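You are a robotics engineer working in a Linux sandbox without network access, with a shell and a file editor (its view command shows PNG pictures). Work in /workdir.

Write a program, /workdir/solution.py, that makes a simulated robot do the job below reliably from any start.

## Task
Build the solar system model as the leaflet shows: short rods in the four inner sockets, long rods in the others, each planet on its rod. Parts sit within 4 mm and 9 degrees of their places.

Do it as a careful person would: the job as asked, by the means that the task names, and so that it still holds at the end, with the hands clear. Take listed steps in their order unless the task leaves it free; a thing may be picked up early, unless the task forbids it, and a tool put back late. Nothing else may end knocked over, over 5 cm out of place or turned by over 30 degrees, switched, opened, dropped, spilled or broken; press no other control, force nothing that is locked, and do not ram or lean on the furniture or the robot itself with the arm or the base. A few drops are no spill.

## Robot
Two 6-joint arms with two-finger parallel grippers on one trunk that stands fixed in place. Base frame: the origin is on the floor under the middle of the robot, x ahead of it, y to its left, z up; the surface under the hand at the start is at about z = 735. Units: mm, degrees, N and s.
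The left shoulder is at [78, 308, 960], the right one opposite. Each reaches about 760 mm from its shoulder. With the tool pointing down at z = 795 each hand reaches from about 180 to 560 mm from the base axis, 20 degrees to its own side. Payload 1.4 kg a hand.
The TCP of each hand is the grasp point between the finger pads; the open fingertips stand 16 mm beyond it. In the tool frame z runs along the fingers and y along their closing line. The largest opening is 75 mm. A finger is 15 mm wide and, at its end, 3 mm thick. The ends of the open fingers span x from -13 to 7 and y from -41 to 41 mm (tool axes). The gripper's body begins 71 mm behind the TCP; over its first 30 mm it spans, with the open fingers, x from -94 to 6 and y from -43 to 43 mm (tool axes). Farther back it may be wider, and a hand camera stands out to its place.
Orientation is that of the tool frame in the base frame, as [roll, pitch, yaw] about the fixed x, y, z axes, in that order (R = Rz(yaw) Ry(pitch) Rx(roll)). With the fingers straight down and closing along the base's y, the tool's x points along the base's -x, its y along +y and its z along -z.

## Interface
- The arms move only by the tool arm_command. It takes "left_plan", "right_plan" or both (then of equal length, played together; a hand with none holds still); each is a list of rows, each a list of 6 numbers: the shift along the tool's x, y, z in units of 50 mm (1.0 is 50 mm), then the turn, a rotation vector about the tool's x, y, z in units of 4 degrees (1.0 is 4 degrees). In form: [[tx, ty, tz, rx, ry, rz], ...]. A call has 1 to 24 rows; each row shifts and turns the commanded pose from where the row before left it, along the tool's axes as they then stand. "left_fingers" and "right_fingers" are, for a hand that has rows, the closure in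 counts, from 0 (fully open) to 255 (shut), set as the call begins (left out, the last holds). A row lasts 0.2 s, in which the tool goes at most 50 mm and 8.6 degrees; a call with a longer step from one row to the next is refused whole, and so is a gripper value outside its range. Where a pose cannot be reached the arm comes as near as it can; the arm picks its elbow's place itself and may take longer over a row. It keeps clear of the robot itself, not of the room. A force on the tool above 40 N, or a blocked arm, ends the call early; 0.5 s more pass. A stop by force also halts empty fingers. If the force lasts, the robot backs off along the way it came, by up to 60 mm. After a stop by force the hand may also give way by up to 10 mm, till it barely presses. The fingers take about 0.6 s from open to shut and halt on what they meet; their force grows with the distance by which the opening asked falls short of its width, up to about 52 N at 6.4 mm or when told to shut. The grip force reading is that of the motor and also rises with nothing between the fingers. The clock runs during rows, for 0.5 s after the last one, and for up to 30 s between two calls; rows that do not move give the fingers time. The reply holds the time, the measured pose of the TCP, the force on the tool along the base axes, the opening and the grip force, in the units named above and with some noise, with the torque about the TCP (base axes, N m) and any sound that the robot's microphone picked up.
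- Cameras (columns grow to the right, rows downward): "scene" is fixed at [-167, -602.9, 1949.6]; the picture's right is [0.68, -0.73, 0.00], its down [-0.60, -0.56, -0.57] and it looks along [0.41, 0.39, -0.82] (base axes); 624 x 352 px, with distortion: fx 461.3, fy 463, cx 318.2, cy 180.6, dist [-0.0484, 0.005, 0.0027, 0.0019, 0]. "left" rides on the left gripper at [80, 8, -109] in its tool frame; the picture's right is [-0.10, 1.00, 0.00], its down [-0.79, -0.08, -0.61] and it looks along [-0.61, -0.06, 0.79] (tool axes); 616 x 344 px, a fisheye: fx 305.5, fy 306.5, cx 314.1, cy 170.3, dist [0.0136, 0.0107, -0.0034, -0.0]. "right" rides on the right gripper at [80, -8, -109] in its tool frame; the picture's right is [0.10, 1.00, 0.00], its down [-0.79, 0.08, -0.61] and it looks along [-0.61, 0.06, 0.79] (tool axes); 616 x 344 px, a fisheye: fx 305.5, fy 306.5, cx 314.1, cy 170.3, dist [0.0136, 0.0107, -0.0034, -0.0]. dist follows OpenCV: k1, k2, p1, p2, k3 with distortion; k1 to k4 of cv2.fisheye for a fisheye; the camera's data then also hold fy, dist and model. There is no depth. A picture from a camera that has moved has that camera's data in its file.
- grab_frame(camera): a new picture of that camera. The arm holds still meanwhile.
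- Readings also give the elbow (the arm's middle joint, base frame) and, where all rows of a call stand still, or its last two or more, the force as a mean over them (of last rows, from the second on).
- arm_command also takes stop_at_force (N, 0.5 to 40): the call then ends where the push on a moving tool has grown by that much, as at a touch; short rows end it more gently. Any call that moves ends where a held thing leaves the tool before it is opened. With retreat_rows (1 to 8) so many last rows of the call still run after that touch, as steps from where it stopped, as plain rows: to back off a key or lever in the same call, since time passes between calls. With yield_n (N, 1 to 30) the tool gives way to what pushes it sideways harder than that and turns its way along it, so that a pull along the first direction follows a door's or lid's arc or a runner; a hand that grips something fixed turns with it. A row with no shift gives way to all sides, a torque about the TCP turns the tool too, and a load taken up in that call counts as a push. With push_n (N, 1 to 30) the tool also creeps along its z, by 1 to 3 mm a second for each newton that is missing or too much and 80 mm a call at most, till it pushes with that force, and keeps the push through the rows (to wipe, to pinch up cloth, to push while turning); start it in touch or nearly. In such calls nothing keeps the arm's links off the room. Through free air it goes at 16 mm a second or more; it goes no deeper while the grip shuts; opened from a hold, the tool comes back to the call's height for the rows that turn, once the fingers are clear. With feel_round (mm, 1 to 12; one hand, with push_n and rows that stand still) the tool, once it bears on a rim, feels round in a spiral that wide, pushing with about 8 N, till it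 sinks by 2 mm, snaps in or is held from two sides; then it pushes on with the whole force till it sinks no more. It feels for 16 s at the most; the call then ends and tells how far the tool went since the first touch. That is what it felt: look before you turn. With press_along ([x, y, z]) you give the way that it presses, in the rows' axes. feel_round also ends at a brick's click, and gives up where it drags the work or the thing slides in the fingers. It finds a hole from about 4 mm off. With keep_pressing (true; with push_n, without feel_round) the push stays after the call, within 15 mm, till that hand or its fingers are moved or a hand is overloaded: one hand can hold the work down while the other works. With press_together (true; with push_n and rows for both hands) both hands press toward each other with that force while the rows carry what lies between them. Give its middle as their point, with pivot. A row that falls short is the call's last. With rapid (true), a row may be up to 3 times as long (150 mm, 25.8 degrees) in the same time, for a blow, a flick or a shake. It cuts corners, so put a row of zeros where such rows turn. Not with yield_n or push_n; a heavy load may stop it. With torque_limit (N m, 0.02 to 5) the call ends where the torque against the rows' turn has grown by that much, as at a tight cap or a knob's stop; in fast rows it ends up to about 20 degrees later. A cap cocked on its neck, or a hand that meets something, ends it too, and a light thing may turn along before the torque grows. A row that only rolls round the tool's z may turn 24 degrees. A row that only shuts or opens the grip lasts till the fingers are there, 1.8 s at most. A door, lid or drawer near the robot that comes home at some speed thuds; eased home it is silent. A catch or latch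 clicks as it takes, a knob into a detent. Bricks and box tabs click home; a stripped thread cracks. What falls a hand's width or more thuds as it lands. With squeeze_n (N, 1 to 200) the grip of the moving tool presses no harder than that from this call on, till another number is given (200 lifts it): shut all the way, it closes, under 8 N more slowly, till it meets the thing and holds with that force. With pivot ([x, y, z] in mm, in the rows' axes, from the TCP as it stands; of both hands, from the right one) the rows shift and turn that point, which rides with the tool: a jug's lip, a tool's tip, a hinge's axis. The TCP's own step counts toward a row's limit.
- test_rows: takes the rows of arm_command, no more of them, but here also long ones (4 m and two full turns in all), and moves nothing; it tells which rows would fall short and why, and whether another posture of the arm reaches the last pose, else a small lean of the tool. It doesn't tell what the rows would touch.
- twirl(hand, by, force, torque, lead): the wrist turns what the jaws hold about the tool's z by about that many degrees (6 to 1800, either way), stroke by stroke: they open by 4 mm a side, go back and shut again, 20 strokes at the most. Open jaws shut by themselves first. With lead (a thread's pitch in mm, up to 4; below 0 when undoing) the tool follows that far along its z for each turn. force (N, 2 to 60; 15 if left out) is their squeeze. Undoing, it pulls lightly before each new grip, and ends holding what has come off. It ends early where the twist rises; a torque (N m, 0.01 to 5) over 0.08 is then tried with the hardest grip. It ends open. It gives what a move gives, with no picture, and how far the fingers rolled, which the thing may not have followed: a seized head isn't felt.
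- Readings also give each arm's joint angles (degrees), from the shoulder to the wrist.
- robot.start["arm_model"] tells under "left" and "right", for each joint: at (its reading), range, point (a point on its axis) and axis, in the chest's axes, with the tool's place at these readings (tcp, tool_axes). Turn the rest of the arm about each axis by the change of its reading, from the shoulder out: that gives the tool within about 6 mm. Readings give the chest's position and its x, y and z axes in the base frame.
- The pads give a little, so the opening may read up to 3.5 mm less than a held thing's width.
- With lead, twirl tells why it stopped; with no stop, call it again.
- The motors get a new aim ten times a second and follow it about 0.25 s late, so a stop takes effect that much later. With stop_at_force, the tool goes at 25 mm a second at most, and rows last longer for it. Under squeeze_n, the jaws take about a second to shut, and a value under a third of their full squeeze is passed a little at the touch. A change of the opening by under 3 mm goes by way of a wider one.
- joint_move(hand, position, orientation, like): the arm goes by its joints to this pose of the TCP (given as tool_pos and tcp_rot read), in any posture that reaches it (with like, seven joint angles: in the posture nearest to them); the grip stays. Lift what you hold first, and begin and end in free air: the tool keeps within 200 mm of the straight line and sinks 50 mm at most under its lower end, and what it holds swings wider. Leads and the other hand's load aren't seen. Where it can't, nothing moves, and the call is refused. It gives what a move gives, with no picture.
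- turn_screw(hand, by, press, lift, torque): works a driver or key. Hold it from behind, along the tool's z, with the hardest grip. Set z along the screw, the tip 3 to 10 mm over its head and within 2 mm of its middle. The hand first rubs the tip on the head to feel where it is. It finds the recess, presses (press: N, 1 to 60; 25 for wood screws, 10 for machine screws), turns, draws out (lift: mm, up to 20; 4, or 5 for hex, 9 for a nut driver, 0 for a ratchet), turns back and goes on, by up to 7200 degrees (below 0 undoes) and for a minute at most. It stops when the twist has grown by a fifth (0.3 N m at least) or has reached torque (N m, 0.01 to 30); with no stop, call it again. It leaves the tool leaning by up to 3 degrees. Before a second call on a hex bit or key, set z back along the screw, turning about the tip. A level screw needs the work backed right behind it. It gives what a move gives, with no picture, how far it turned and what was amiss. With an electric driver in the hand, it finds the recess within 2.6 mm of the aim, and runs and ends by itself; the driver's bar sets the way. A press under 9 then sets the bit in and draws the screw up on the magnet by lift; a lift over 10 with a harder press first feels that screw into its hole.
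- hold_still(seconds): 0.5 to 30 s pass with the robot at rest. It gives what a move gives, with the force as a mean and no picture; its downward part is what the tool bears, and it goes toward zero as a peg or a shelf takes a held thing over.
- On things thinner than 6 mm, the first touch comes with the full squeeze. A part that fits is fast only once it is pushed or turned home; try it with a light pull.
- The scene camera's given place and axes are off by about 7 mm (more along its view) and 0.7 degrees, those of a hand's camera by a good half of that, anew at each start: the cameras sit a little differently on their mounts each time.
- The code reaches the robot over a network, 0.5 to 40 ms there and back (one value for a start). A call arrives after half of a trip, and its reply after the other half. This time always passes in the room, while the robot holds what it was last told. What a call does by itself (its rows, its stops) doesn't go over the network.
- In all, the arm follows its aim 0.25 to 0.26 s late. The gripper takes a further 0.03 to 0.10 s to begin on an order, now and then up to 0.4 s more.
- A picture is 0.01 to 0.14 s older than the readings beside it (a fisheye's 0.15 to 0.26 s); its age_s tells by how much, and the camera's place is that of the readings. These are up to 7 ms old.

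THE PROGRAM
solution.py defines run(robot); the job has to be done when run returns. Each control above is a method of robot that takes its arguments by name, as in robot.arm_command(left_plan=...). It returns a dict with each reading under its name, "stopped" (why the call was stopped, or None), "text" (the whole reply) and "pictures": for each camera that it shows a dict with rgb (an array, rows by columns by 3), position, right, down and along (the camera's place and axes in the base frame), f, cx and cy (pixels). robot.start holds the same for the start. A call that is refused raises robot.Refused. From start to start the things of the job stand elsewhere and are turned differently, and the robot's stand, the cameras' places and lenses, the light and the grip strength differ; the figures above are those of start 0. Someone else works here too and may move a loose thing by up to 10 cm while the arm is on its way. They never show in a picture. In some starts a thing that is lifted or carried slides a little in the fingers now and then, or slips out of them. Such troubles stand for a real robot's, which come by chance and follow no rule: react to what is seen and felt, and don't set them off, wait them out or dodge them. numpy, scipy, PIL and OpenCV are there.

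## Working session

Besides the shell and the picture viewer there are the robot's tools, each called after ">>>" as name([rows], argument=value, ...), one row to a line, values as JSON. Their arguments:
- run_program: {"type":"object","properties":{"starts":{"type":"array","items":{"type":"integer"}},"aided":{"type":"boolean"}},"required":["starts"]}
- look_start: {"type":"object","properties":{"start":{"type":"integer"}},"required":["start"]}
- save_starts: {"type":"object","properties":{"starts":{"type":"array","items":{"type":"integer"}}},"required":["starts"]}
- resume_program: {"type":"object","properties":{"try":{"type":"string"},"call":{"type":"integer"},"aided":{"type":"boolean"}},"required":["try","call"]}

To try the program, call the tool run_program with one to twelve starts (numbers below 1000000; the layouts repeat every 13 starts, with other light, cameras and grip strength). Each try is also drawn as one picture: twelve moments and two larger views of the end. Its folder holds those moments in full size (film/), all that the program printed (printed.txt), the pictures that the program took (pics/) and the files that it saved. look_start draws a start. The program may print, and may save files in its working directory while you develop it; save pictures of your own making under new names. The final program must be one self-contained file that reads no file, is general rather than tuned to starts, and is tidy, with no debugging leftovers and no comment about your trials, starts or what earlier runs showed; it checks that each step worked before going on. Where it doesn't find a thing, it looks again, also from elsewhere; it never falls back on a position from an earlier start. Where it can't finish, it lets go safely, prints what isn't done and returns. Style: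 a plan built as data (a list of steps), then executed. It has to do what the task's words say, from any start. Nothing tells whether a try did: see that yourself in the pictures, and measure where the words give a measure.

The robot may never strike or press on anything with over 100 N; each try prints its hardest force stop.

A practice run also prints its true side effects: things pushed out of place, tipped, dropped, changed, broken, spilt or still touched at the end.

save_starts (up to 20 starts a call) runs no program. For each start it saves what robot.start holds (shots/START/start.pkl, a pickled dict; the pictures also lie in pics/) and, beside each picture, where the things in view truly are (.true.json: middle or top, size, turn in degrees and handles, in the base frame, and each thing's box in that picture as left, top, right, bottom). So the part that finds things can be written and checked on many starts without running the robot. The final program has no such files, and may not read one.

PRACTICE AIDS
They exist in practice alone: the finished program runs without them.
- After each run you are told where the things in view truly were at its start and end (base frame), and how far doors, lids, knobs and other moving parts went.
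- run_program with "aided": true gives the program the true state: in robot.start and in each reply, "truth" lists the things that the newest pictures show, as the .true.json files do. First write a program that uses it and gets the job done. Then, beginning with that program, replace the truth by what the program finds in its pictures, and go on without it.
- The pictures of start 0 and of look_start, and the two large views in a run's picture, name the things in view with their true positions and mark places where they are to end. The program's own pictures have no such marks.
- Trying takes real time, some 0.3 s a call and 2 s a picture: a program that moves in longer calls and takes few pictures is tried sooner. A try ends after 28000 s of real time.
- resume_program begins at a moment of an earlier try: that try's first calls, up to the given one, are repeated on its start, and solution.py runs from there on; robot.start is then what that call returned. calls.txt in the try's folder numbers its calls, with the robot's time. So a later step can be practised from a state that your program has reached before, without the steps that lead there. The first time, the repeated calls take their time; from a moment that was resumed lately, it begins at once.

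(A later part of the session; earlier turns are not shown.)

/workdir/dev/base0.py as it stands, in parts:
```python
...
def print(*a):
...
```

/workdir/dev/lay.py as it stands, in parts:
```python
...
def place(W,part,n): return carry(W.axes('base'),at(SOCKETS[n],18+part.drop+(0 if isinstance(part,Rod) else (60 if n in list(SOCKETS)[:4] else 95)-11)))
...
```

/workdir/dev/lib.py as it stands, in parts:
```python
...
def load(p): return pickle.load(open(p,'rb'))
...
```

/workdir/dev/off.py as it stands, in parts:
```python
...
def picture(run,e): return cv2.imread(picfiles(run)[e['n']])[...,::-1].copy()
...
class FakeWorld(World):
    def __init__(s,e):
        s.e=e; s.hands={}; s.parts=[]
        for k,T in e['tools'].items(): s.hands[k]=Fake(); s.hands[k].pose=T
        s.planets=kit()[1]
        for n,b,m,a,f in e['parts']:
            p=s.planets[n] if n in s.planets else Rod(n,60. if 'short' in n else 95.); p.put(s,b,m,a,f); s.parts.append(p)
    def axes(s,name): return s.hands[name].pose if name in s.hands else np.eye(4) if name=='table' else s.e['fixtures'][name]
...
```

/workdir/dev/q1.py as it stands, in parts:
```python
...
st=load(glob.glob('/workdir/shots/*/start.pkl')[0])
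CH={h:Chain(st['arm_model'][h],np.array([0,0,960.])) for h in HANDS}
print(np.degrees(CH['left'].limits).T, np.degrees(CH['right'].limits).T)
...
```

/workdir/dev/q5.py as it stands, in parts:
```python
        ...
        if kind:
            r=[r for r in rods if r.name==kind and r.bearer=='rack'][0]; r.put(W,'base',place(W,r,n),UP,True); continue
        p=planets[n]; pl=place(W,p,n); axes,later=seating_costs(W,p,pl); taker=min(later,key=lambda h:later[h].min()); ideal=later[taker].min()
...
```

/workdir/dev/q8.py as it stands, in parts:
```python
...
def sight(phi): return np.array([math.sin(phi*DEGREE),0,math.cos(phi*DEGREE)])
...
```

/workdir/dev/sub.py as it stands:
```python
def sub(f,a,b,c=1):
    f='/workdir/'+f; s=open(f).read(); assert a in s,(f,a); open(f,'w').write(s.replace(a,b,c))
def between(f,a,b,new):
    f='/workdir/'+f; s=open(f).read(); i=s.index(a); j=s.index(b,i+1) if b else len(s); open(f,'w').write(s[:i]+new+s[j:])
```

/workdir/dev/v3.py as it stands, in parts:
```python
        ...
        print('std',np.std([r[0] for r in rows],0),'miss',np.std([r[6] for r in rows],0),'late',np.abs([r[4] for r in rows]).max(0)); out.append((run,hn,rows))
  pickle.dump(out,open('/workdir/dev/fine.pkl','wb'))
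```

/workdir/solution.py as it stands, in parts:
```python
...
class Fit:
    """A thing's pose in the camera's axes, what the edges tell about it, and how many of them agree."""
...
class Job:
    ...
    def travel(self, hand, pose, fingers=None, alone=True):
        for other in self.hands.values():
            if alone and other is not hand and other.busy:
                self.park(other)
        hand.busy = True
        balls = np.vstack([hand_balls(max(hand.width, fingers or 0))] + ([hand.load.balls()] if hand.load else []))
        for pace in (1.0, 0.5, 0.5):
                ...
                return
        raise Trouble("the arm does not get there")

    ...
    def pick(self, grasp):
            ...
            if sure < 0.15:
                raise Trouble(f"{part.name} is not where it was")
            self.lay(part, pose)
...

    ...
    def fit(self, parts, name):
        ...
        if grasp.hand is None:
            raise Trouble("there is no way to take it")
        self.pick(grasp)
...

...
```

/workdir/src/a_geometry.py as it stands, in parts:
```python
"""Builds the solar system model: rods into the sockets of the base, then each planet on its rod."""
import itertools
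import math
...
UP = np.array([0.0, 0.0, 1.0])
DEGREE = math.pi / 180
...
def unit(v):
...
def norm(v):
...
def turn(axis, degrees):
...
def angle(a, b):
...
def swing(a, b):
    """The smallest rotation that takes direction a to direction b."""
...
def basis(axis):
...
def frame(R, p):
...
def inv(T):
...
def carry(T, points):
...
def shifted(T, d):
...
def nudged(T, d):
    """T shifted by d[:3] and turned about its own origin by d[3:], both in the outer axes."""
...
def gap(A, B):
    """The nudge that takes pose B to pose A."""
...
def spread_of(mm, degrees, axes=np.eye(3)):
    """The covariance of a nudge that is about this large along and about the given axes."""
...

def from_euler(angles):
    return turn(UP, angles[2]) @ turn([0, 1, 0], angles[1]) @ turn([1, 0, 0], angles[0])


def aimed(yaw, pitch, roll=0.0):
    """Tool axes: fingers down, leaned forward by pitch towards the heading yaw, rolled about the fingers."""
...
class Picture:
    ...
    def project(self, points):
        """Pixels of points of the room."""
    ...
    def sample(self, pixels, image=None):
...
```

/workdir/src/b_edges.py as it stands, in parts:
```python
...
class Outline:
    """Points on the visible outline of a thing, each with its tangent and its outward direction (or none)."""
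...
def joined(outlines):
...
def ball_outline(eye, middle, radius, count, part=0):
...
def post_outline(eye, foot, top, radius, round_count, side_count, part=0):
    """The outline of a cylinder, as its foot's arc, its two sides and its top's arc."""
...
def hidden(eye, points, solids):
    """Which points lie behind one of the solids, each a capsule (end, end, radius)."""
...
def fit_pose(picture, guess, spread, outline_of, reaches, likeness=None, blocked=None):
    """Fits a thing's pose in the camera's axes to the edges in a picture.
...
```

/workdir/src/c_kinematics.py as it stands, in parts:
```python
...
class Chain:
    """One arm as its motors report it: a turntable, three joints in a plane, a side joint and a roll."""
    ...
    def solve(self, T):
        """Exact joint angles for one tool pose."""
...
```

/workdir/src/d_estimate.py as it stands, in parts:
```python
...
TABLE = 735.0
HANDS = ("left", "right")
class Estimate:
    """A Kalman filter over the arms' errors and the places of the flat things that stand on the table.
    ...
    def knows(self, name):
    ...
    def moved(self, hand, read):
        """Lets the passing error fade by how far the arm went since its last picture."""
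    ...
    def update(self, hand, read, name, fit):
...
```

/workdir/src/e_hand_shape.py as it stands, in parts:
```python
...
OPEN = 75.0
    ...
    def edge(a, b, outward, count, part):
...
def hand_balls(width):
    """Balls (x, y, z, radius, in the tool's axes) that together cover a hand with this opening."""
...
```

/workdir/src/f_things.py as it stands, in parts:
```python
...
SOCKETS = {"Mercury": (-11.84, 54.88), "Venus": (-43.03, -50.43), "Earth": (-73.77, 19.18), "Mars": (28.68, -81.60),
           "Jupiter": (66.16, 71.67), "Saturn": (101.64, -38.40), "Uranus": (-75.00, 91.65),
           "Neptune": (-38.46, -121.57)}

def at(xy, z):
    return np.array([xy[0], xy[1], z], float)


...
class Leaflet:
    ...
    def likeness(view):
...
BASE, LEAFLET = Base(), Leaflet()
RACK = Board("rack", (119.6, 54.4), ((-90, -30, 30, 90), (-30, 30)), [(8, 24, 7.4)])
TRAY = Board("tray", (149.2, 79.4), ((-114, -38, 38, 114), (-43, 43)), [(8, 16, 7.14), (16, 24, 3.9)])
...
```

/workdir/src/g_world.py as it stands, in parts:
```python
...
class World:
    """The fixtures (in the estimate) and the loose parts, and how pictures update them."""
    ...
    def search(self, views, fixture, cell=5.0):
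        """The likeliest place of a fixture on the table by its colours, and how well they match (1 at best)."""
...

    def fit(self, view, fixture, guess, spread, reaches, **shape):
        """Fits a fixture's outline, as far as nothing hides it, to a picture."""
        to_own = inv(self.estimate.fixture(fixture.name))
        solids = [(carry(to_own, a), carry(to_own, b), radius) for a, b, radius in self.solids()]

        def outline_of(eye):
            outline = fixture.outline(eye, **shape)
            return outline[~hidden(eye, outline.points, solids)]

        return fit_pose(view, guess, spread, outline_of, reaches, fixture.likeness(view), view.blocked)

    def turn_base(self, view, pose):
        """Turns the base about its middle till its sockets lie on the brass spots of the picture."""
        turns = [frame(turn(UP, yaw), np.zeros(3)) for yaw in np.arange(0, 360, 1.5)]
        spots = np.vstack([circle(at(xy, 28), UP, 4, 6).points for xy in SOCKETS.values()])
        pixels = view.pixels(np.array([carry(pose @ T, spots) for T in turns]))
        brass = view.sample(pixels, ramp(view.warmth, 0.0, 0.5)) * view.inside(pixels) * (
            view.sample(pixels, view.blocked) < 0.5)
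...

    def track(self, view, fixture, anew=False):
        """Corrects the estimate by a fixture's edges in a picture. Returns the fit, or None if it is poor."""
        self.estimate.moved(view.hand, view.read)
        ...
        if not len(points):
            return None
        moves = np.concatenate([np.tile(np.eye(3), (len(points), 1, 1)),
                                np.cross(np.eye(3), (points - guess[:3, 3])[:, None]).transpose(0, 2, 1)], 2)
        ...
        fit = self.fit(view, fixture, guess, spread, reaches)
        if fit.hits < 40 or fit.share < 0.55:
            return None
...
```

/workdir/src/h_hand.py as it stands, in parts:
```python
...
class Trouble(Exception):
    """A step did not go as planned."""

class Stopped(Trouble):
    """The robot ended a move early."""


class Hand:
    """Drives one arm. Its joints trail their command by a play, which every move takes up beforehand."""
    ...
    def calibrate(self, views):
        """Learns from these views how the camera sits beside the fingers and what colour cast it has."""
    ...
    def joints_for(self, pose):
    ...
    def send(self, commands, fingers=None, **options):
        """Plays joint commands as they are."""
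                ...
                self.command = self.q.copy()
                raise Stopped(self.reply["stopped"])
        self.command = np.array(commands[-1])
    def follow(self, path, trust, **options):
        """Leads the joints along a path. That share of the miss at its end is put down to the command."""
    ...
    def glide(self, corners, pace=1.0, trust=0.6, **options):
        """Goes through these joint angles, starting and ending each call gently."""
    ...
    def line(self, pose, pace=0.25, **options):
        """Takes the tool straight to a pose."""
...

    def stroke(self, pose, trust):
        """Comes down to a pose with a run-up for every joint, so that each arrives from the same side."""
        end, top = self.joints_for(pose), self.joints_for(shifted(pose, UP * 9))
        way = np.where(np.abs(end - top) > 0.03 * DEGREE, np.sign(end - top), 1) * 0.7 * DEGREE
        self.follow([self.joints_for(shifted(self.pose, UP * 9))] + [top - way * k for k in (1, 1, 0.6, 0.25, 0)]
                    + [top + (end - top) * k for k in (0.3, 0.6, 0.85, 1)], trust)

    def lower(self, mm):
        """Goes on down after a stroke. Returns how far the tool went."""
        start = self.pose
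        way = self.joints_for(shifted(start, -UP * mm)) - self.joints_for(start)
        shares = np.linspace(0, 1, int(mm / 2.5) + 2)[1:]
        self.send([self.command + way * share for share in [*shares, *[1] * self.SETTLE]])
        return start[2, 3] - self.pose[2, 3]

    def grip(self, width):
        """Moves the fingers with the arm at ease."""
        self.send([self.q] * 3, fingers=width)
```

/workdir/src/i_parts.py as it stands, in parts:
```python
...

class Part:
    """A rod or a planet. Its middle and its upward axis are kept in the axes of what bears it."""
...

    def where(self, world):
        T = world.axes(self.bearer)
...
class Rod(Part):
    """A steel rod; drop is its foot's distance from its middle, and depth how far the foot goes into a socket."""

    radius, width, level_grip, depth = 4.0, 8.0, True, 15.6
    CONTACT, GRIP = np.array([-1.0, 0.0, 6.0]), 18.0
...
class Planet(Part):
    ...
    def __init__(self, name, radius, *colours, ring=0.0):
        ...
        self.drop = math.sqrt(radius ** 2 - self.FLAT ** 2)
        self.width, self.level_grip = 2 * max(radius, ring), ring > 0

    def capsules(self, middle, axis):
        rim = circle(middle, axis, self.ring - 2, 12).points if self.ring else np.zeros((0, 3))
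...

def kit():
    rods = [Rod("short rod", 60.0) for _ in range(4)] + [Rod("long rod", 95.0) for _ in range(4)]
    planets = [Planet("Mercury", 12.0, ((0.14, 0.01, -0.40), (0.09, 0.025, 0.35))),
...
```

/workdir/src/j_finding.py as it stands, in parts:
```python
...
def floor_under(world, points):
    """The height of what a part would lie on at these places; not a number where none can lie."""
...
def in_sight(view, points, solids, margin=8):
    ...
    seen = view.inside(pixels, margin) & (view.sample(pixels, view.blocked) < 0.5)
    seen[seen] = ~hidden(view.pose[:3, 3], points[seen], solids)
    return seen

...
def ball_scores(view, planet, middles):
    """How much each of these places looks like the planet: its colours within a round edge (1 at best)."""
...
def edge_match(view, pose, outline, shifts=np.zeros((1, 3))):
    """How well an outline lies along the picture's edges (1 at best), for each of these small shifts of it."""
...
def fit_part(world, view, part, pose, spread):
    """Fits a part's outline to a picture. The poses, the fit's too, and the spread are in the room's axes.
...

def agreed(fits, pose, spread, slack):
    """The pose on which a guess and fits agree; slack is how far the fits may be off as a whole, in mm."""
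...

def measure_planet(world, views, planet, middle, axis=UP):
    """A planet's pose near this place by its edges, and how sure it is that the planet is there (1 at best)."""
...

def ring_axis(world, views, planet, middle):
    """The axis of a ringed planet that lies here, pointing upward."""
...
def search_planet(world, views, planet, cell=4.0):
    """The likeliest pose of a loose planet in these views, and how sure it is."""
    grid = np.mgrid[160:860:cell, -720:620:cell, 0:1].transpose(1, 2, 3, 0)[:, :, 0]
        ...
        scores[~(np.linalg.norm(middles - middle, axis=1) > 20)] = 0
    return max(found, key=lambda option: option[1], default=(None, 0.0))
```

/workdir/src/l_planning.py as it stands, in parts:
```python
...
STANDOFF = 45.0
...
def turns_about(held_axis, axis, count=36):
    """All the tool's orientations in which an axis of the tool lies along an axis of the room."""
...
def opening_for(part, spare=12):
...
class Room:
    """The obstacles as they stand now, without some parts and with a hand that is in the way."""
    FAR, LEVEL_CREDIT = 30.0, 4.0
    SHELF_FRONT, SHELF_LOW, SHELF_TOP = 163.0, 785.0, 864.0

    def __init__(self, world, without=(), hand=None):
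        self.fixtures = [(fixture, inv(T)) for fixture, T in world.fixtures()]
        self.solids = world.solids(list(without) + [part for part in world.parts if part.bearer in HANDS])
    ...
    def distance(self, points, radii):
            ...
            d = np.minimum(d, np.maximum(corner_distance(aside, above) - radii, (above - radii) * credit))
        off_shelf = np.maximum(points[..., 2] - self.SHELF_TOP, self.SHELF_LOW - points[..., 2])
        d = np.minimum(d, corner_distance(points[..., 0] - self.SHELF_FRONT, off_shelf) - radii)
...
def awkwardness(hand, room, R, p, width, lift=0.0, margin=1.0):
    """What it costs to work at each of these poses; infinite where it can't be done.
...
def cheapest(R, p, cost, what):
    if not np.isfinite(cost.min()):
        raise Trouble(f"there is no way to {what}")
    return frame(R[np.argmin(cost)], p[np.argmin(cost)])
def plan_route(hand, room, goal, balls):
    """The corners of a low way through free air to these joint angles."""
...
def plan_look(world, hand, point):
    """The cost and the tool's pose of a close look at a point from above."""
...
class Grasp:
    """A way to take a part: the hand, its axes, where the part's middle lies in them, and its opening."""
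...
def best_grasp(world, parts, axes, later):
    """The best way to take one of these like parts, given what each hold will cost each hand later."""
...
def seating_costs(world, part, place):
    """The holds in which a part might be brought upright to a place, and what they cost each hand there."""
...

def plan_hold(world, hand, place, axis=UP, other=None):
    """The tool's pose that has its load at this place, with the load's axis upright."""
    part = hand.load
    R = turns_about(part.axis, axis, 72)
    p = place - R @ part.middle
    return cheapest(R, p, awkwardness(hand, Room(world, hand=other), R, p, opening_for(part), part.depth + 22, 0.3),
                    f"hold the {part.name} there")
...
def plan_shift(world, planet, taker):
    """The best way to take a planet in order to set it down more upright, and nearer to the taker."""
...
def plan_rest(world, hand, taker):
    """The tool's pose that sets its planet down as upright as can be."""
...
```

```bash
cd /workdir/dev; python3 - <<'E'
from sub import *
# ---- world: rods in the fixtures' outlines, track returns the fit
between('src/g_world.py','    def fit(self, view','    def turn_base','''    def fit(self, view, fixture, guess, spread, reaches, **shape):
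        """Fits the outline of a fixture and the rods that stand in it, as far as nothing hides it, to a picture."""
        to_own = inv(self.estimate.fixture(fixture.name))
        solids = [(carry(to_own, a), carry(to_own, b), radius) for a, b, radius in self.solids()]
        rods = [part for part in self.parts if isinstance(part, Rod) and part.bearer == fixture.name and part.seat]

        def outline_of(eye):
            edges = [fixture.outline(eye, **shape)]
            for rod in rods:
                edges += [Outline(edge.points, edge.tangents, 0.0, 12) for edge in post_outline(
                    eye, rod.middle - UP * (rod.drop - 22), rod.middle + UP * rod.drop, rod.radius, 12, 8)[1:]]
            outline = joined(edges)
            return outline[~hidden(eye, outline.points, solids)]

        return fit_pose(view, guess, spread, outline_of, reaches, fixture.likeness(view), view.blocked)

''')
sub('src/g_world.py','''"""Corrects the estimate by a fixture's edges in a picture. Returns the fit, or None if it is poor."""''','''"""Corrects the estimate by a fixture's edges in a picture, if they fit well. Returns the fit."""''')
sub('src/g_world.py','''            return None
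        moves''','''            return Fit(guess)
        moves''')
between('src/g_world.py','        if fit.hits < 40 or',None,'''        if fit.good:
            if anew:
                self.estimate.put(fixture.name, self.place(view).pose @ fit.pose)
            self.estimate.update(view.hand, view.read, fixture.name, fit)
        self.place(view)
        return fit
''')
# ---- parts
between('src/i_parts.py','class Part:','    def where','''class Seat:
    """Where a part goes: over this point of a fixture, with its foot or its flat at this height."""

    def __init__(self, fixture, xy, height):
        self.fixture, self.point = fixture, at(xy, height)

    def middle(self, world, part):
        return carry(world.axes(self.fixture.name), self.point + UP * part.drop)


class Part:
    """A rod or a planet. Its middle and its upward axis are kept in the axes of what bears it."""

    def __init__(self, name):
        self.name, self.bearer, self.seat = name, None, None

    def put(self, world, bearer, middle, axis):
        T = inv(world.axes(bearer))
        self.bearer, self.middle, self.axis, self.seat = bearer, carry(T, middle), T[:3, :3] @ unit(axis), None

    def settle(self, world, seat):
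        self.put(world, seat.fixture.name, seat.middle(world, self), UP)
        self.seat = seat

    def lose(self):
        self.bearer = self.seat = None

    def pose(self, world):
        middle, axis = self.where(world)
        return frame(basis(axis), middle)

''')
sub('src/i_parts.py','''def kit():''','''ROD_LENGTHS = {"short rod": 60.0, "long rod": 95.0}
HOLDERS = [Seat(RACK, xy, RACK.TOP) for xy in RACK.places]
PEGS = [Seat(TRAY, xy, TRAY.posts[0][1]) for xy in TRAY.places]
ROD_SEATS = {name: Seat(BASE, xy, BASE.SOCKET_TOP - Rod.depth) for name, xy in SOCKETS.items()}


def kit():''')
sub('src/i_parts.py','''[Rod("short rod", 60.0) for _ in range(4)] + [Rod("long rod", 95.0) for _ in range(4)]''','''[Rod(name, length) for name, length in ROD_LENGTHS.items() for _ in range(4)]''')
sub('src/i_parts.py','''        self.width, self.level_grip = 2 * max(radius, ring), ring > 0
''','''        self.width, self.level_grip = 2 * max(radius, ring), ring > 0
        self.sway = 6.0 if ring else 0.1
''')
sub('src/i_parts.py','''    radius, width, level_grip, depth = 4.0, 8.0, True, 15.6''','''    radius, width, level_grip, depth, sway = 4.0, 8.0, True, 15.6, 1.0''')
# ---- finding
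sub('src/j_finding.py','''    seen[seen] = ~hidden(view.pose[:3, 3], points[seen], solids)
''','''    eye = view.pose[:3, 3]
    seen[seen] = ~hidden(eye, points[seen], solids)
    for share in (0.3, 0.45, 0.6, 0.75):
        x, _, z = (eye + share * (points - eye)).T
        seen &= (x > SHELF_FRONT + 5) | (z > SHELF_TOP) | (z < SHELF_LOW)
''')
sub('src/f_things.py','''

def at(xy''','''SHELF_FRONT, SHELF_LOW, SHELF_TOP = 163.0, 785.0, 864.0


def at(xy''')
sub('src/l_planning.py','''    SHELF_FRONT, SHELF_LOW, SHELF_TOP = 163.0, 785.0, 864.0
''','')
sub('src/l_planning.py','self.SHELF','SHELF',9)
between('src/j_finding.py','def measure_planet','def ring_axis','''def measure_planet(world, views, planet, middle, axis):
    """A planet's pose near this place by its edges, and how sure it is that the planet is there (1 at best)."""
    solids = world.solids([planet])
    views = [view for view in views if in_sight(view, middle[None], solids)[0]]
    pose, fits, scores = frame(basis(axis), middle), [], []
    for view in views:
        fit = fit_part(world, view, planet, pose, spread_of((4, 4, 3), planet.sway))
        scores.append(ball_scores(view, planet, fit.pose[None, :3, 3])[0] * min(fit.share / 0.7, 1))
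        if scores[-1] > 0.15:
            fits.append(fit)
    return agreed(fits, pose, spread_of((6, 6, 1.5), planet.sway), 1.0), sum(scores) / (len(scores) + 0.3)


def check_part(world, view, part, mm):
    """A part's pose in a close picture, and how well its outline matches there; None if it is out of sight."""
    pose, spread = part.pose(world), spread_of((mm, mm, 1.2), part.sway)
    if not in_sight(view, pose[None, :3, 3], world.solids([part]))[0]:
        return pose, None
    fit = fit_part(world, view, part, pose, spread)
    if isinstance(part, Planet):
        middle = fit.pose[:3, 3]
        face = view.project(ball_outline(view.pose[:3, 3], middle, 0.6 * part.radius, 24).points)
        likes = {other: view.sample(face, other.likeness(view)).mean() for other in world.parts
                 if isinstance(other, Planet) and abs(other.radius - part.radius) < 2.5}
        fit.match *= max(likes.values()) < likes[part] + 0.3
    return agreed([fit], pose, spread, 0.5), fit.match


''')
sub('src/j_finding.py','''"""The likeliest pose of a loose planet in these views, and how sure it is."""''','''"""The likeliest poses of a loose planet in these views, the best first."""''')
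sub('src/j_finding.py','''    return max(found, key=lambda option: option[1], default=(None, 0.0))''','''    return [pose for pose, sure in sorted(found, key=lambda option: -option[1]) if sure > 0.08]


def find_hole(planet, sights, hand_width):
    return planet.axis''')
# ---- hand
between('src/h_hand.py','    def stroke','    def grip','''    def stroke(self, pose, trust):
        """Comes down to a pose with a run-up for every joint, so that each arrives from the same side."""
        end, top = self.joints_for(pose), self.joints_for(shifted(pose, UP * 9))
        way = np.where(np.abs(end - top) > 0.03 * DEGREE, np.sign(end - top), 1) * 0.7 * DEGREE
        rise = pose[2, 3] + 9 - self.pose[2, 3]
        start = self.joints_for(shifted(self.pose, UP * max(rise, rise / 2)))
        self.follow([start] + [top - way * k for k in (1, 1, 0.6, 0.25, 0)]
                    + [top + (end - top) * k for k in (0.3, 0.6, 0.85, 1)], trust)

    def lower(self, mm):
        """Goes on down after a stroke. Returns how far the tool went."""
        start = self.pose
        way = self.joints_for(shifted(start, -UP * mm)) - self.joints_for(start)
        shares = np.linspace(0, 1, int(mm / 2.5) + 2)[1:]
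        self.send([self.command + way * share for share in [*shares, *[1] * self.SETTLE]])
        return start[2, 3] - self.pose[2, 3]

    def press(self, end, sliding=0.0):
        """Goes down gently till something holds the tool up. Returns how high it is over the height end.

        Within sliding of the end it pushes a little harder, against the friction in a hole.
        """
        short = 0.0
        while True:
            height = self.pose[2, 3] - end
            limit = 5.5 if 3 < height < sliding else 3.3
            if short > limit or height < -4:
                return height
            step = min(limit + 1.2 - short, 5.0)
            short += step - self.lower(step)

''')
E
cat > ../src/m_job.py <<'E'


# ---------------------------------------------------------------- the job

VANTAGES = [("right", (330, -350, 960), 80, 0, OPEN), ("right", (400, -330, 970), 0, 10, 0),
            ("right", (420, -170, 1000), 15, 25, 0), ("right", (330, -70, 980), 25, 5, 0),
            ("left", (350, 90, 980), -20, 5, OPEN), ("left", (340, 260, 990), 0, 5, 0),
            ("left", (420, 130, 1010), -10, 25, 0)]
SWEEPS = [(0, 0, 0), (-60, -50, 10), (10, 50, -20)]
SEARCH_ORDER = ("Uranus", "Neptune", "Saturn", "Mars", "Jupiter", "Earth", "Mercury", "Venus")
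NEAR = [(0, 0), (0, 0), (-1.3, 0)]
WIDE = [(0, 0), (1.3, 0), (-2.6, 0), (2.6, 0), (0, 1.2), (0, -1.2), (-3.9, 0), (3.9, 0)]


class Job:
    def __init__(self, robot):
        chest = np.array([0.0, 0.0, 960.0])
        self.estimate = Estimate({name: Chain(robot.start["arm_model"][name], chest) for name in HANDS})
        self.world = World(self.estimate)
        self.hands = self.world.hands = {name: Hand(robot, name, self.estimate) for name in HANDS}
        self.rods, self.planets = kit()
        self.world.parts = self.rods + list(self.planets.values())
        self.strayed = set()

    # ---- getting about

    def other(self, hand):
        return next(other for other in self.hands.values() if other is not hand)

    def travel(self, hand, pose, fingers=None, alone=True):
        """Takes a hand to a pose through free air; the other one makes room first, unless both are needed."""
        if alone and self.other(hand).busy:
            self.park(self.other(hand))
        hand.busy, fingers = True, None if hand.load else fingers
        balls = np.vstack([hand_balls(max(hand.width, fingers or 0))] + ([hand.load.balls()] if hand.load else []))
        for pace in (1.0, 0.5, 0.5):
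            route = plan_route(hand, Room(self.world, hand=self.other(hand)), hand.joints_for(pose), balls)
            hand.glide(route, pace, fingers=fingers)
            if norm(gap(hand.pose, pose)[:3]) < 10:
                return
        raise Trouble("the arm does not get there")

    def park(self, hand):
        self.travel(hand, frame(aimed(0, 5), [290, 470 * hand.side, 1020]), alone=False)
        hand.busy = False

    # ---- looking

    def look(self, hand, strict=False):
        """Takes a picture and corrects the estimate by it. When strict, all fixtures must be in their places."""
        view = hand.look()
        for fixture in (BASE, RACK, TRAY):
            if self.estimate.knows(fixture.name) and fixture not in self.strayed:
                fit = self.world.track(view, fixture)
                if fit.seen > 90 and fit.share < 0.35:
                    self.strayed.add(fixture)
        if strict and self.strayed:
            raise Trouble("something is not where it was")
        return self.world.place(view)

    def examine(self, point):
        """Takes a close look at a point from above."""
        options = {hand: plan_look(self.world, hand, point) for hand in self.hands.values()}
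        hand = min(options, key=lambda hand: options[hand][0] + 0.7 * (not hand.busy) + 3 * bool(hand.load))
        if not np.isfinite(options[hand][0]):
            raise Trouble("there is no way to look at it")
        self.travel(hand, options[hand][1], 0)
        return self.look(hand, strict=True)

    def sweep(self, shift=(0, 0, 0)):
        """Takes pictures of the whole table."""
        views = []
        for name, position, yaw, pitch, fingers in VANTAGES:
            with contextlib.suppress(Unreachable):
                self.travel(self.hands[name], frame(aimed(yaw, pitch), np.add(position, shift)), fingers)
                views.append(self.look(self.hands[name]))
        return views

    def locate(self, fixture, views):
        """Finds a fixture anew, in these pictures or else in further ones."""
        for shift in [None] + SWEEPS[1:]:
            views = views if shift is None else self.sweep(shift)
            if self.world.locate(fixture, views):
                self.strayed.discard(fixture)
                return
            self.strayed.add(fixture)
        raise Trouble(f"the {fixture.name} is not to be found")

    def survey(self):
        """Calibrates the cameras and finds everything on the table."""
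        views = self.sweep()
        for hand in self.hands.values():
            hand.calibrate([view for view in views if view.hand == hand.name])
        for fixture in (BASE, TRAY, RACK, LEAFLET):
            self.locate(fixture, views)
        views = [self.world.place(view) for view in views]
        for rod, holder in zip(self.rods, sorted(HOLDERS, key=lambda seat: tallness(self.world, views, seat))):
            rod.settle(self.world, holder)
        for name in SEARCH_ORDER:
            for pose in search_planet(self.world, views, self.planets[name])[:1]:
                self.lay(self.planets[name], pose)

    # ---- keeping track of the planets

    def lay(self, planet, pose):
        """Enters a planet as lying about here: on a peg, the tray, the base or the table."""
        middle, axis = pose[:3, 3].copy(), pose[:3, 2] if angle(pose[:3, 2], UP) > 12 else UP
        for peg in PEGS:
            if norm((peg.middle(self.world, planet) - middle)[:2]) < 12:
                return planet.settle(self.world, peg)
        floor = floor_under(self.world, middle[None])[0]
        middle[2] = (floor if np.isfinite(floor) else TABLE) + planet.height(angle(axis, UP))
        planet.put(self.world, TRAY.name if floor == TABLE + TRAY.TOP else "table", middle, axis)

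    def confirm(self, planet):
        """Takes a close look at a planet's place. Returns the picture; a planet that is not there is lost."""
        view = self.examine(planet.where(self.world)[0])
        for mm in (6, 3):
            pose, match = check_part(self.world, view, planet, mm)
            if match is not None and match < 0.45:
                planet.lose()
                break
            self.lay(planet, pose)
        return view

    def find_planet(self, planet, views=()):
        """Looks for a planet, in these pictures first and then from all round."""
        for shift in [None] + SWEEPS:
            views = views if shift is None else self.sweep(shift)
            for pose in search_planet(self.world, views, planet)[:3] if views else ():
                self.lay(planet, pose)
                with contextlib.suppress(Unreachable):
                    self.confirm(planet)
                    if planet.bearer:
                        return
                planet.lose()
        raise Trouble(f"{planet.name} is not to be found")

    def make_sure_of(self, planet):
        """Checks where a planet and its loose neighbours lie now."""
        if not planet.bearer:
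            return self.find_planet(planet)
        point = planet.where(self.world)[0]
        view, gone = self.confirm(planet), []
        for other in self.planets.values():
            if other is not planet and self.loose(other) and norm(other.where(self.world)[0] - point) < 190:
                pose, match = check_part(self.world, view, other, 4)
                if match is not None and match < 0.3:
                    other.lose()
                    gone.append(other)
                elif match is not None and match > 0.6:
                    self.lay(other, pose)
        if not planet.bearer:
            self.find_planet(planet, [view])
        for other in gone:
            with contextlib.suppress(Trouble):
                self.find_planet(other, [view])

    @staticmethod
    def loose(planet):
        return planet.bearer in ("table", TRAY.name)

    # ---- taking a part and knowing how it is held

    def check_load(self, hand):
        if hand.load and hand.width < 3:
            hand.load.lose()
            hand.load = None
            raise Trouble("the part has left the fingers")

    def pick(self, grasp):
        hand, part = grasp.hand, grasp.part
        if hand is None:
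            raise Trouble("there is no way to take it")
        self.travel(hand, shifted(grasp.pose(self.world), -STANDOFF * grasp.R[:, 2]), grasp.opening)
        view = self.look(hand, strict=True)
        if isinstance(part, Planet):
            pose, match = check_part(self.world, view, part, 5)
            if match is not None and match < 0.35:
                raise Trouble(f"{part.name} is not where it was")
            if not part.seat or norm(gap(pose, part.pose(self.world))[:3]) > 3.5:
                part.put(self.world, part.bearer, pose[:3, 3], pose[:3, 2])
        doubt = 0.8 if part.seat else 2.5
        hand.line(grasp.pose(self.world))
        hand.grip(0)
        if abs(hand.width + 1.3 - part.width) > 4.5:
            hand.grip(grasp.opening)
            hand.line(shifted(hand.pose, -STANDOFF * hand.pose[:3, 2]))
            part.lose()
            raise Trouble(f"the fingers did not close on the {part.name}")
        self.look(hand)
        part.put(self.world, hand.name, *part.where(self.world))
        part.middle[1] = 0
        part.axis = unit(part.axis * [1, not part.level_grip, 1])
        hand.load, upright = part, hand.pose[2, :3]
        hand.line(shifted(hand.pose, UP * (part.depth + 14)), 0.15)
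        self.watch(hand, (doubt, upright))
        return hand

    def watch(self, hand, fresh=None):
        """Looks at what the hand holds and at what lies beyond it, and follows a part that has slid or turned.

        For a part just taken, fresh gives the doubt of its level place and the tool's axis that was upright.
        """
        self.check_load(hand)
        part, view = hand.load, self.look(hand, strict=not fresh)
        tool = hand.pose
        doubt, upright = fresh or (0.6, tool[2, :3])
        upright = unit(upright * [1, 0, 1])
        axes = tool[:3, :3] @ np.column_stack([np.cross([0, 1, 0], upright), [0, 1, 0], upright])
        pose = part.pose(self.world)
        if isinstance(part, Planet):
            spread = spread_of((doubt, 0.15, 0.9 if fresh else 2.0), (0.1, part.sway, 0.1), axes)
        else:
            spread = pivoted(spread_of((0.4, 0.15, 1.5), (0.2, 3.0, 0.1), axes), pose[:3, 3] - carry(tool, Rod.CONTACT))
        fit = fit_part(self.world, view, part, pose, 3 * spread)
        if fit.share > 0.6 and fit.match > 0.4:
            seen = agreed([fit], pose, spread, 0.2, pose[:3, 3] - view.pose[:3, 3])
            foot = -UP * part.drop
            if fresh and isinstance(part, Planet) or norm(carry(seen, foot) - carry(pose, foot)) > 0.9:
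                part.put(self.world, hand.name, seen[:3, 3], seen[:3, 2])

    def inspect(self, hand):
        """Shows the held planet to the other hand's camera to find its hole. Returns how far it was from its guess."""
        planet, other = hand.load, self.other(hand)
        R, stage = aimed(-45 * other.side, 60), np.array([300.0, 60.0 * other.side, 1070.0])
        mount = self.estimate.mount[other.name]
        post = frame(R, stage - R @ carry(mount, 270 * unit([0, -0.2, 1])))
        sights = []
        for way in (-90, -35, 50):
            R = turns_about(turn([0, 1, 0], way) @ UP, unit(carry(post, mount[:3, 3]) - stage))
            p = stage - R @ planet.middle
            pose = cheapest(R, p, awkwardness(hand, Room(self.world), R, p, hand.width, margin=0.3), "show it")
            self.travel(hand, pose, alone=not sights)
            if not sights:
                sights.append(sight_of(self.world, self.look(hand), planet, 1.5))
                self.travel(other, post, 0, alone=False)
            self.check_load(hand)
            sights.append(sight_of(self.world, self.look(other), planet, 7.0))
        self.park(other)
        guess, planet.axis = planet.axis, find_hole(planet, sights, hand.width)
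        return angle(guess, planet.axis)

    # ---- putting a part somewhere

    def release(self, hand):
        part = hand.load
        hand.grip(opening_for(part))
        part.put(self.world, "table", *part.where(self.world))
        hand.load = None
        hand.line(shifted(hand.pose, -STANDOFF * hand.pose[:3, 2]))

    def set_down(self, hand, taker):
        """Sets the held planet down at a free place, as upright as the hold allows."""
        planet, pose = hand.load, plan_rest(self.world, hand, taker)
        self.travel(hand, shifted(pose, UP * 25))
        self.watch(hand)
        hand.stroke(shifted(pose, UP * 5), 0.6)
        hand.press(pose[2, 3] - 3)
        self.release(hand)
        self.lay(planet, planet.pose(self.world))

    def seat(self, hand, seat, offsets):
        """Lowers the load into a seat, aiming off by each of these offsets in turn. Returns whether it went home."""
        part, world = hand.load, self.world
        R = plan_hold(world, hand, seat.middle(world, part))[:3, :3]
        aside = unit(R[:, 1] * [1, 1, 0])
        ahead = np.cross(aside, UP)
        hover = part.depth + (28 if isinstance(part, Rod) else 18)

        def pose(offset):
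            upright = swing(R @ part.axis, UP) @ R
            return frame(upright, seat.middle(world, part) + offset - upright @ part.middle)

        def miss():
            middle, axis = part.where(world)
            return middle - axis * part.drop - (seat.middle(world, part) - UP * part.drop)

        self.travel(hand, pose(UP * hover))
        strokes = 0
        for forward, sideways in offsets:
            self.watch(hand)
            offset = (forward - R[:, 2] @ ahead) * ahead + sideways * aside
            for count in range(6):
                strokes += 1
                hand.stroke(pose(offset + UP * (part.depth + (3 if strokes > 1 else 5))), max(1 / strokes, 0.35))
                self.look(hand, strict=True)
                if norm((miss() - offset)[:2]) < 0.6 + 0.1 * count:
                    break
            height = hand.press(hand.pose[2, 3] - miss()[2], part.depth - 4)
            self.check_load(hand)
            if abs(height) < 3.5:
                self.release(hand)
                part.settle(world, seat)
                match = check_part(world, self.look(hand), part, 1.5)[1]
                if match is not None and match < 0.3:
                    part.lose()
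                    raise Trouble(f"the {part.name} did not stay")
                return True
            hand.line(shifted(hand.pose, UP * (hover - height)), 0.15, trust=0)
        return False

    # ---- the steps

    def occupant(self, seat):
        return next((part for part in self.world.parts if part.seat is seat), None)

    def stand_rod(self, name, kind):
        seat = ROD_SEATS[name]
        hand = next((hand for hand in self.hands.values() if hand.load), None) or self.fetch_rod(seat, kind)
        if not self.seat(hand, seat, NEAR + WIDE[1:]):
            raise Trouble("the rod does not go into its socket")
        self.placed.append(self.occupant(seat))

    def fetch_rod(self, seat, kind):
        """Takes a rod for a socket; one that is awkward to bring there changes hands in a free holder first."""
        rods = [rod for rod in self.rods if rod.name == kind and rod.bearer and rod not in self.placed]
        axes, later = seating_costs(self.world, rods[0], seat.middle(self.world, rods[0]))
        grasp = best_grasp(self.world, rods, axes, later)
        if grasp.cost > 1.8:
            relay = plan_relay(self.world, rods, [free for free in HOLDERS if not self.occupant(free)], axes, later)
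            if relay[0].cost + 1.2 < grasp.cost:
                if not self.seat(self.pick(relay[0]), relay[1], NEAR + WIDE[1:]):
                    raise Trouble("the rod does not go into the holder")
                grasp = best_grasp(self.world, rods, axes, later)
        return self.pick(grasp)

    def mount_planet(self, name):
        planet, rod = self.planets[name], self.occupant(ROD_SEATS[name])
        if rod is None:
            raise Trouble("its rod is not there")
        seat = Seat(BASE, SOCKETS[name], rod.seat.point[2] + rod.length - planet.depth)
        axes, later = seating_costs(self.world, planet, seat.middle(self.world, planet))
        taker = min(later, key=lambda hand: later[hand].min())
        for moves in range(7):
            self.make_sure_of(planet)
            upright = angle(planet.where(self.world)[1], UP) < 12
            grasp = best_grasp(self.world, [planet], axes, later) if upright else Grasp()
            least = later[taker].min() + (1.2 if moves == 0 else 4.0)
            shift = plan_shift(self.world, planet, taker) if grasp.cost > least + 0.4 else Grasp()
            if shift.cost + least < grasp.cost:
                hand = self.pick(shift)
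                if not upright:
                    self.inspect(hand)
            else:
                hand = self.pick(grasp)
                if self.seat(hand, seat, NEAR) or self.inspect(hand) < 9 and self.seat(hand, seat, WIDE):
                    return
            self.set_down(hand, taker)
        raise Trouble("it does not go on its rod")

    def recover(self):
        """Gets clear after a trouble, and finds out what has changed."""
        for hand in self.hands.values():
            if hand.load:
                hand.grip(0)
                with contextlib.suppress(Trouble):
                    self.check_load(hand)
                    hand.line(shifted(hand.pose, UP * 25), 0.15)
        if self.strayed:
            views = self.sweep()
            for fixture in list(self.strayed):
                self.locate(fixture, views)
        for hand in self.hands.values():
            if isinstance(hand.load, Planet):
                self.set_down(hand, hand)
E
python3 - <<'E'
import sys; sys.path.insert(0,'/workdir/dev')
from sub import *
sub('src/m_job.py','self.strayed = set()','self.strayed, self.placed = set(), []')
sub('src/a_geometry.py','import itertools','import contextlib\nimport itertools')
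sub('src/a_geometry.py','''def from_euler''','''def pivoted(spread, lever):
    """The covariance of a nudge of a point that lies at this lever from the point that is nudged."""
    L = np.eye(6)
    L[:3, 3:] = np.cross(lever, np.eye(3))
    return L @ spread @ L.T


def from_euler''')
sub('src/h_hand.py','''class Stopped(Trouble):
    """The robot ended a move early."""
''','''class Unreachable(Trouble):
    """No way was found for a move, and nothing has moved."""
''')
sub('src/h_hand.py','raise Stopped(','raise Trouble(')
sub('src/l_planning.py','raise Trouble(','raise Unreachable(',9)
sub('src/m_job.py','raise Trouble("there is no way','raise Unreachable("there is no way',9)
between('src/j_finding.py','def agreed','def measure_planet','''def agreed(fits, pose, spread, slack, sight=np.zeros(3)):
    """The pose on which a guess and fits agree.

    slack is how far the fits may be off as a whole, in mm; along the line of sight, if given, it is 2 mm more.
    """
    information, pull = np.linalg.inv(spread), np.zeros(6)
    off = spread_of(slack, 0.3 * slack)
    off[:3, :3] += np.outer(2 * unit(sight), 2 * unit(sight))
    for fit in fits:
        soften = np.linalg.inv(np.eye(6) + fit.information @ off)
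        information = information + soften @ fit.information
        pull += soften @ (fit.pull + fit.information @ gap(fit.pose, pose))
    return nudged(pose, np.linalg.solve(information, pull))


''')
sub('src/j_finding.py','return agreed([fit], pose, spread, 0.5), fit.match','return agreed([fit], pose, spread, 0.5, pose[:3, 3] - view.pose[:3, 3]), fit.match')
sub('src/j_finding.py','''def find_hole''','''def tallness(world, views, seat):
    """How much it looks as if the rod in this seat reached higher than a short one."""
    rod = Rod("upper end", 30.0)
    pose = frame(np.eye(3), seat.middle(world, rod) + UP * 63)
    shifts = np.mgrid[-2:2:5j, -2:2:5j, 0:1].reshape(3, -1).T
    matches = [edge_match(view, pose, rod.outline(view.pose[:3, 3] - pose[:3, 3]), shifts).max()
               for view in views if in_sight(view, pose[None, :3, 3], [])[0]]
    return sum(matches) / (len(matches) + 0.1)


def sight_of(world, view, planet, mm):
    """A picture of a held planet, and the holding tool's axes, set at the planet's middle as it shows there."""
    pose = planet.pose(world)
    fit = fit_part(world, view, planet, pose, spread_of(mm, planet.sway))
    return view, frame(world.axes(planet.bearer)[:3, :3], fit.pose[:3, 3])


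def find_hole''')
sub('src/g_world.py','''    def fit(self, view''','''    def locate(self, fixture, views):
        """Finds a fixture anew in these pictures. Returns whether it was found."""
        if fixture is not BASE:
            self.estimate.put(fixture.name, self.search(views, fixture)[1], 10, 3.5)
            return any([self.track(view, fixture).good for view in views])
        found = False
        hits = [(*self.search([view], BASE), view) for view in views]
        for _, pose, view in sorted(hits, key=lambda hit: (hit[2].hand == "left", -hit[0])):
            if not found:
                self.estimate.put(BASE.name, pose)
            found |= self.track(view, BASE, anew=not found).good
        return found

    def fit(self, view''')
sub('src/l_planning.py','''def plan_hold(world, hand, place, axis=UP, other=None):''','''def plan_relay(world, rods, seats, axes, later):
    """The best way to take a rod to one of these seats, at the cost of that and of the way on from there."""
    best, stand_in = (Grasp(), None), Rod(rods[0].name, rods[0].length)
    for seat in seats:
        stand_in.settle(world, seat)
        onward = best_grasp(world, [stand_in], axes, later).cost
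        if onward < best[0].cost:
            costs = seating_costs(world, stand_in, stand_in.where(world)[0])[1]
            grasp = best_grasp(world, rods, axes, {hand: cost + onward for hand, cost in costs.items()})
            best = min(best, (grasp, seat), key=lambda option: option[0].cost)
    return best


def plan_hold(world, hand, place):''')
sub('src/l_planning.py','turns_about(part.axis, axis, 72)','turns_about(part.axis, UP, 72)')
sub('src/l_planning.py','Room(world, hand=other), R, p, opening_for(part), part.depth + 22, 0.3)','Room(world), R, p, opening_for(part), part.depth + 22, 0.3)')
E
cd /workdir/dev; sed -i 's/,UP,True)/,UP)/g' lay.py q4.py q5.py; sed -i 's/p.put(s,b,m,a,f)/p.put(s,b,m,a); p.seat=f/' off.py; cat > q9.py <<'E'
from lib import *
print(pivoted(spread_of(0,(0,1/DEGREE,0)),np.array([0,0,-10.]))[[0,4]][:,[0,4]], 'expect cov(x,ry)=-10')
for f,E,V,_,G in load('keep.pkl'):
    W=World(E)
    for v in V: v._grain=None; W.place(v)
    print(np.array([tallness(W,V,s) for s in HOLDERS]))
E
python3 q9.py
```

```text
[[100. -10.]
 [-10.   1.]] expect cov(x,ry)=-10
[ 0.02 -0.03  0.06 -0.05  0.38  0.38  0.44  0.44]
[ 0.1  -0.19  0.02 -0.06  0.29  0.42  0.38  0.45]
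[ 0.21 -0.11 -0.05  0.01  0.4   0.39  0.42  0.4 ]
[ 0.1  -0.01  0.03 -0.06  0.3   0.38  0.38  0.39]
[ 0.05 -0.1   0.04 -0.06  0.37  0.39  0.42  0.44]
[ 0.24 -0.01  0.12 -0.    0.42  0.33  0.51  0.28]
[ 0.42 -0.17  0.44 -0.19  0.47  0.39  0.49  0.4 ]
[ 0.34 -0.18  0.15 -0.19  0.42  0.37  0.39  0.46]
[ 0.22 -0.08  0.08 -0.05  0.39  0.34  0.38  0.38]
[ 0.46 -0.41  0.24 -0.13  0.38  0.37  0.41  0.44]
[ 0.27 -0.01  0.15 -0.07  0.43  0.33  0.49  0.41]
[ 0.16 -0.09  0.09 -0.12  0.39  0.37  0.4   0.38]
[ 0.36 -0.28  0.19 -0.03  0.43  0.34  0.46  0.4 ]
```

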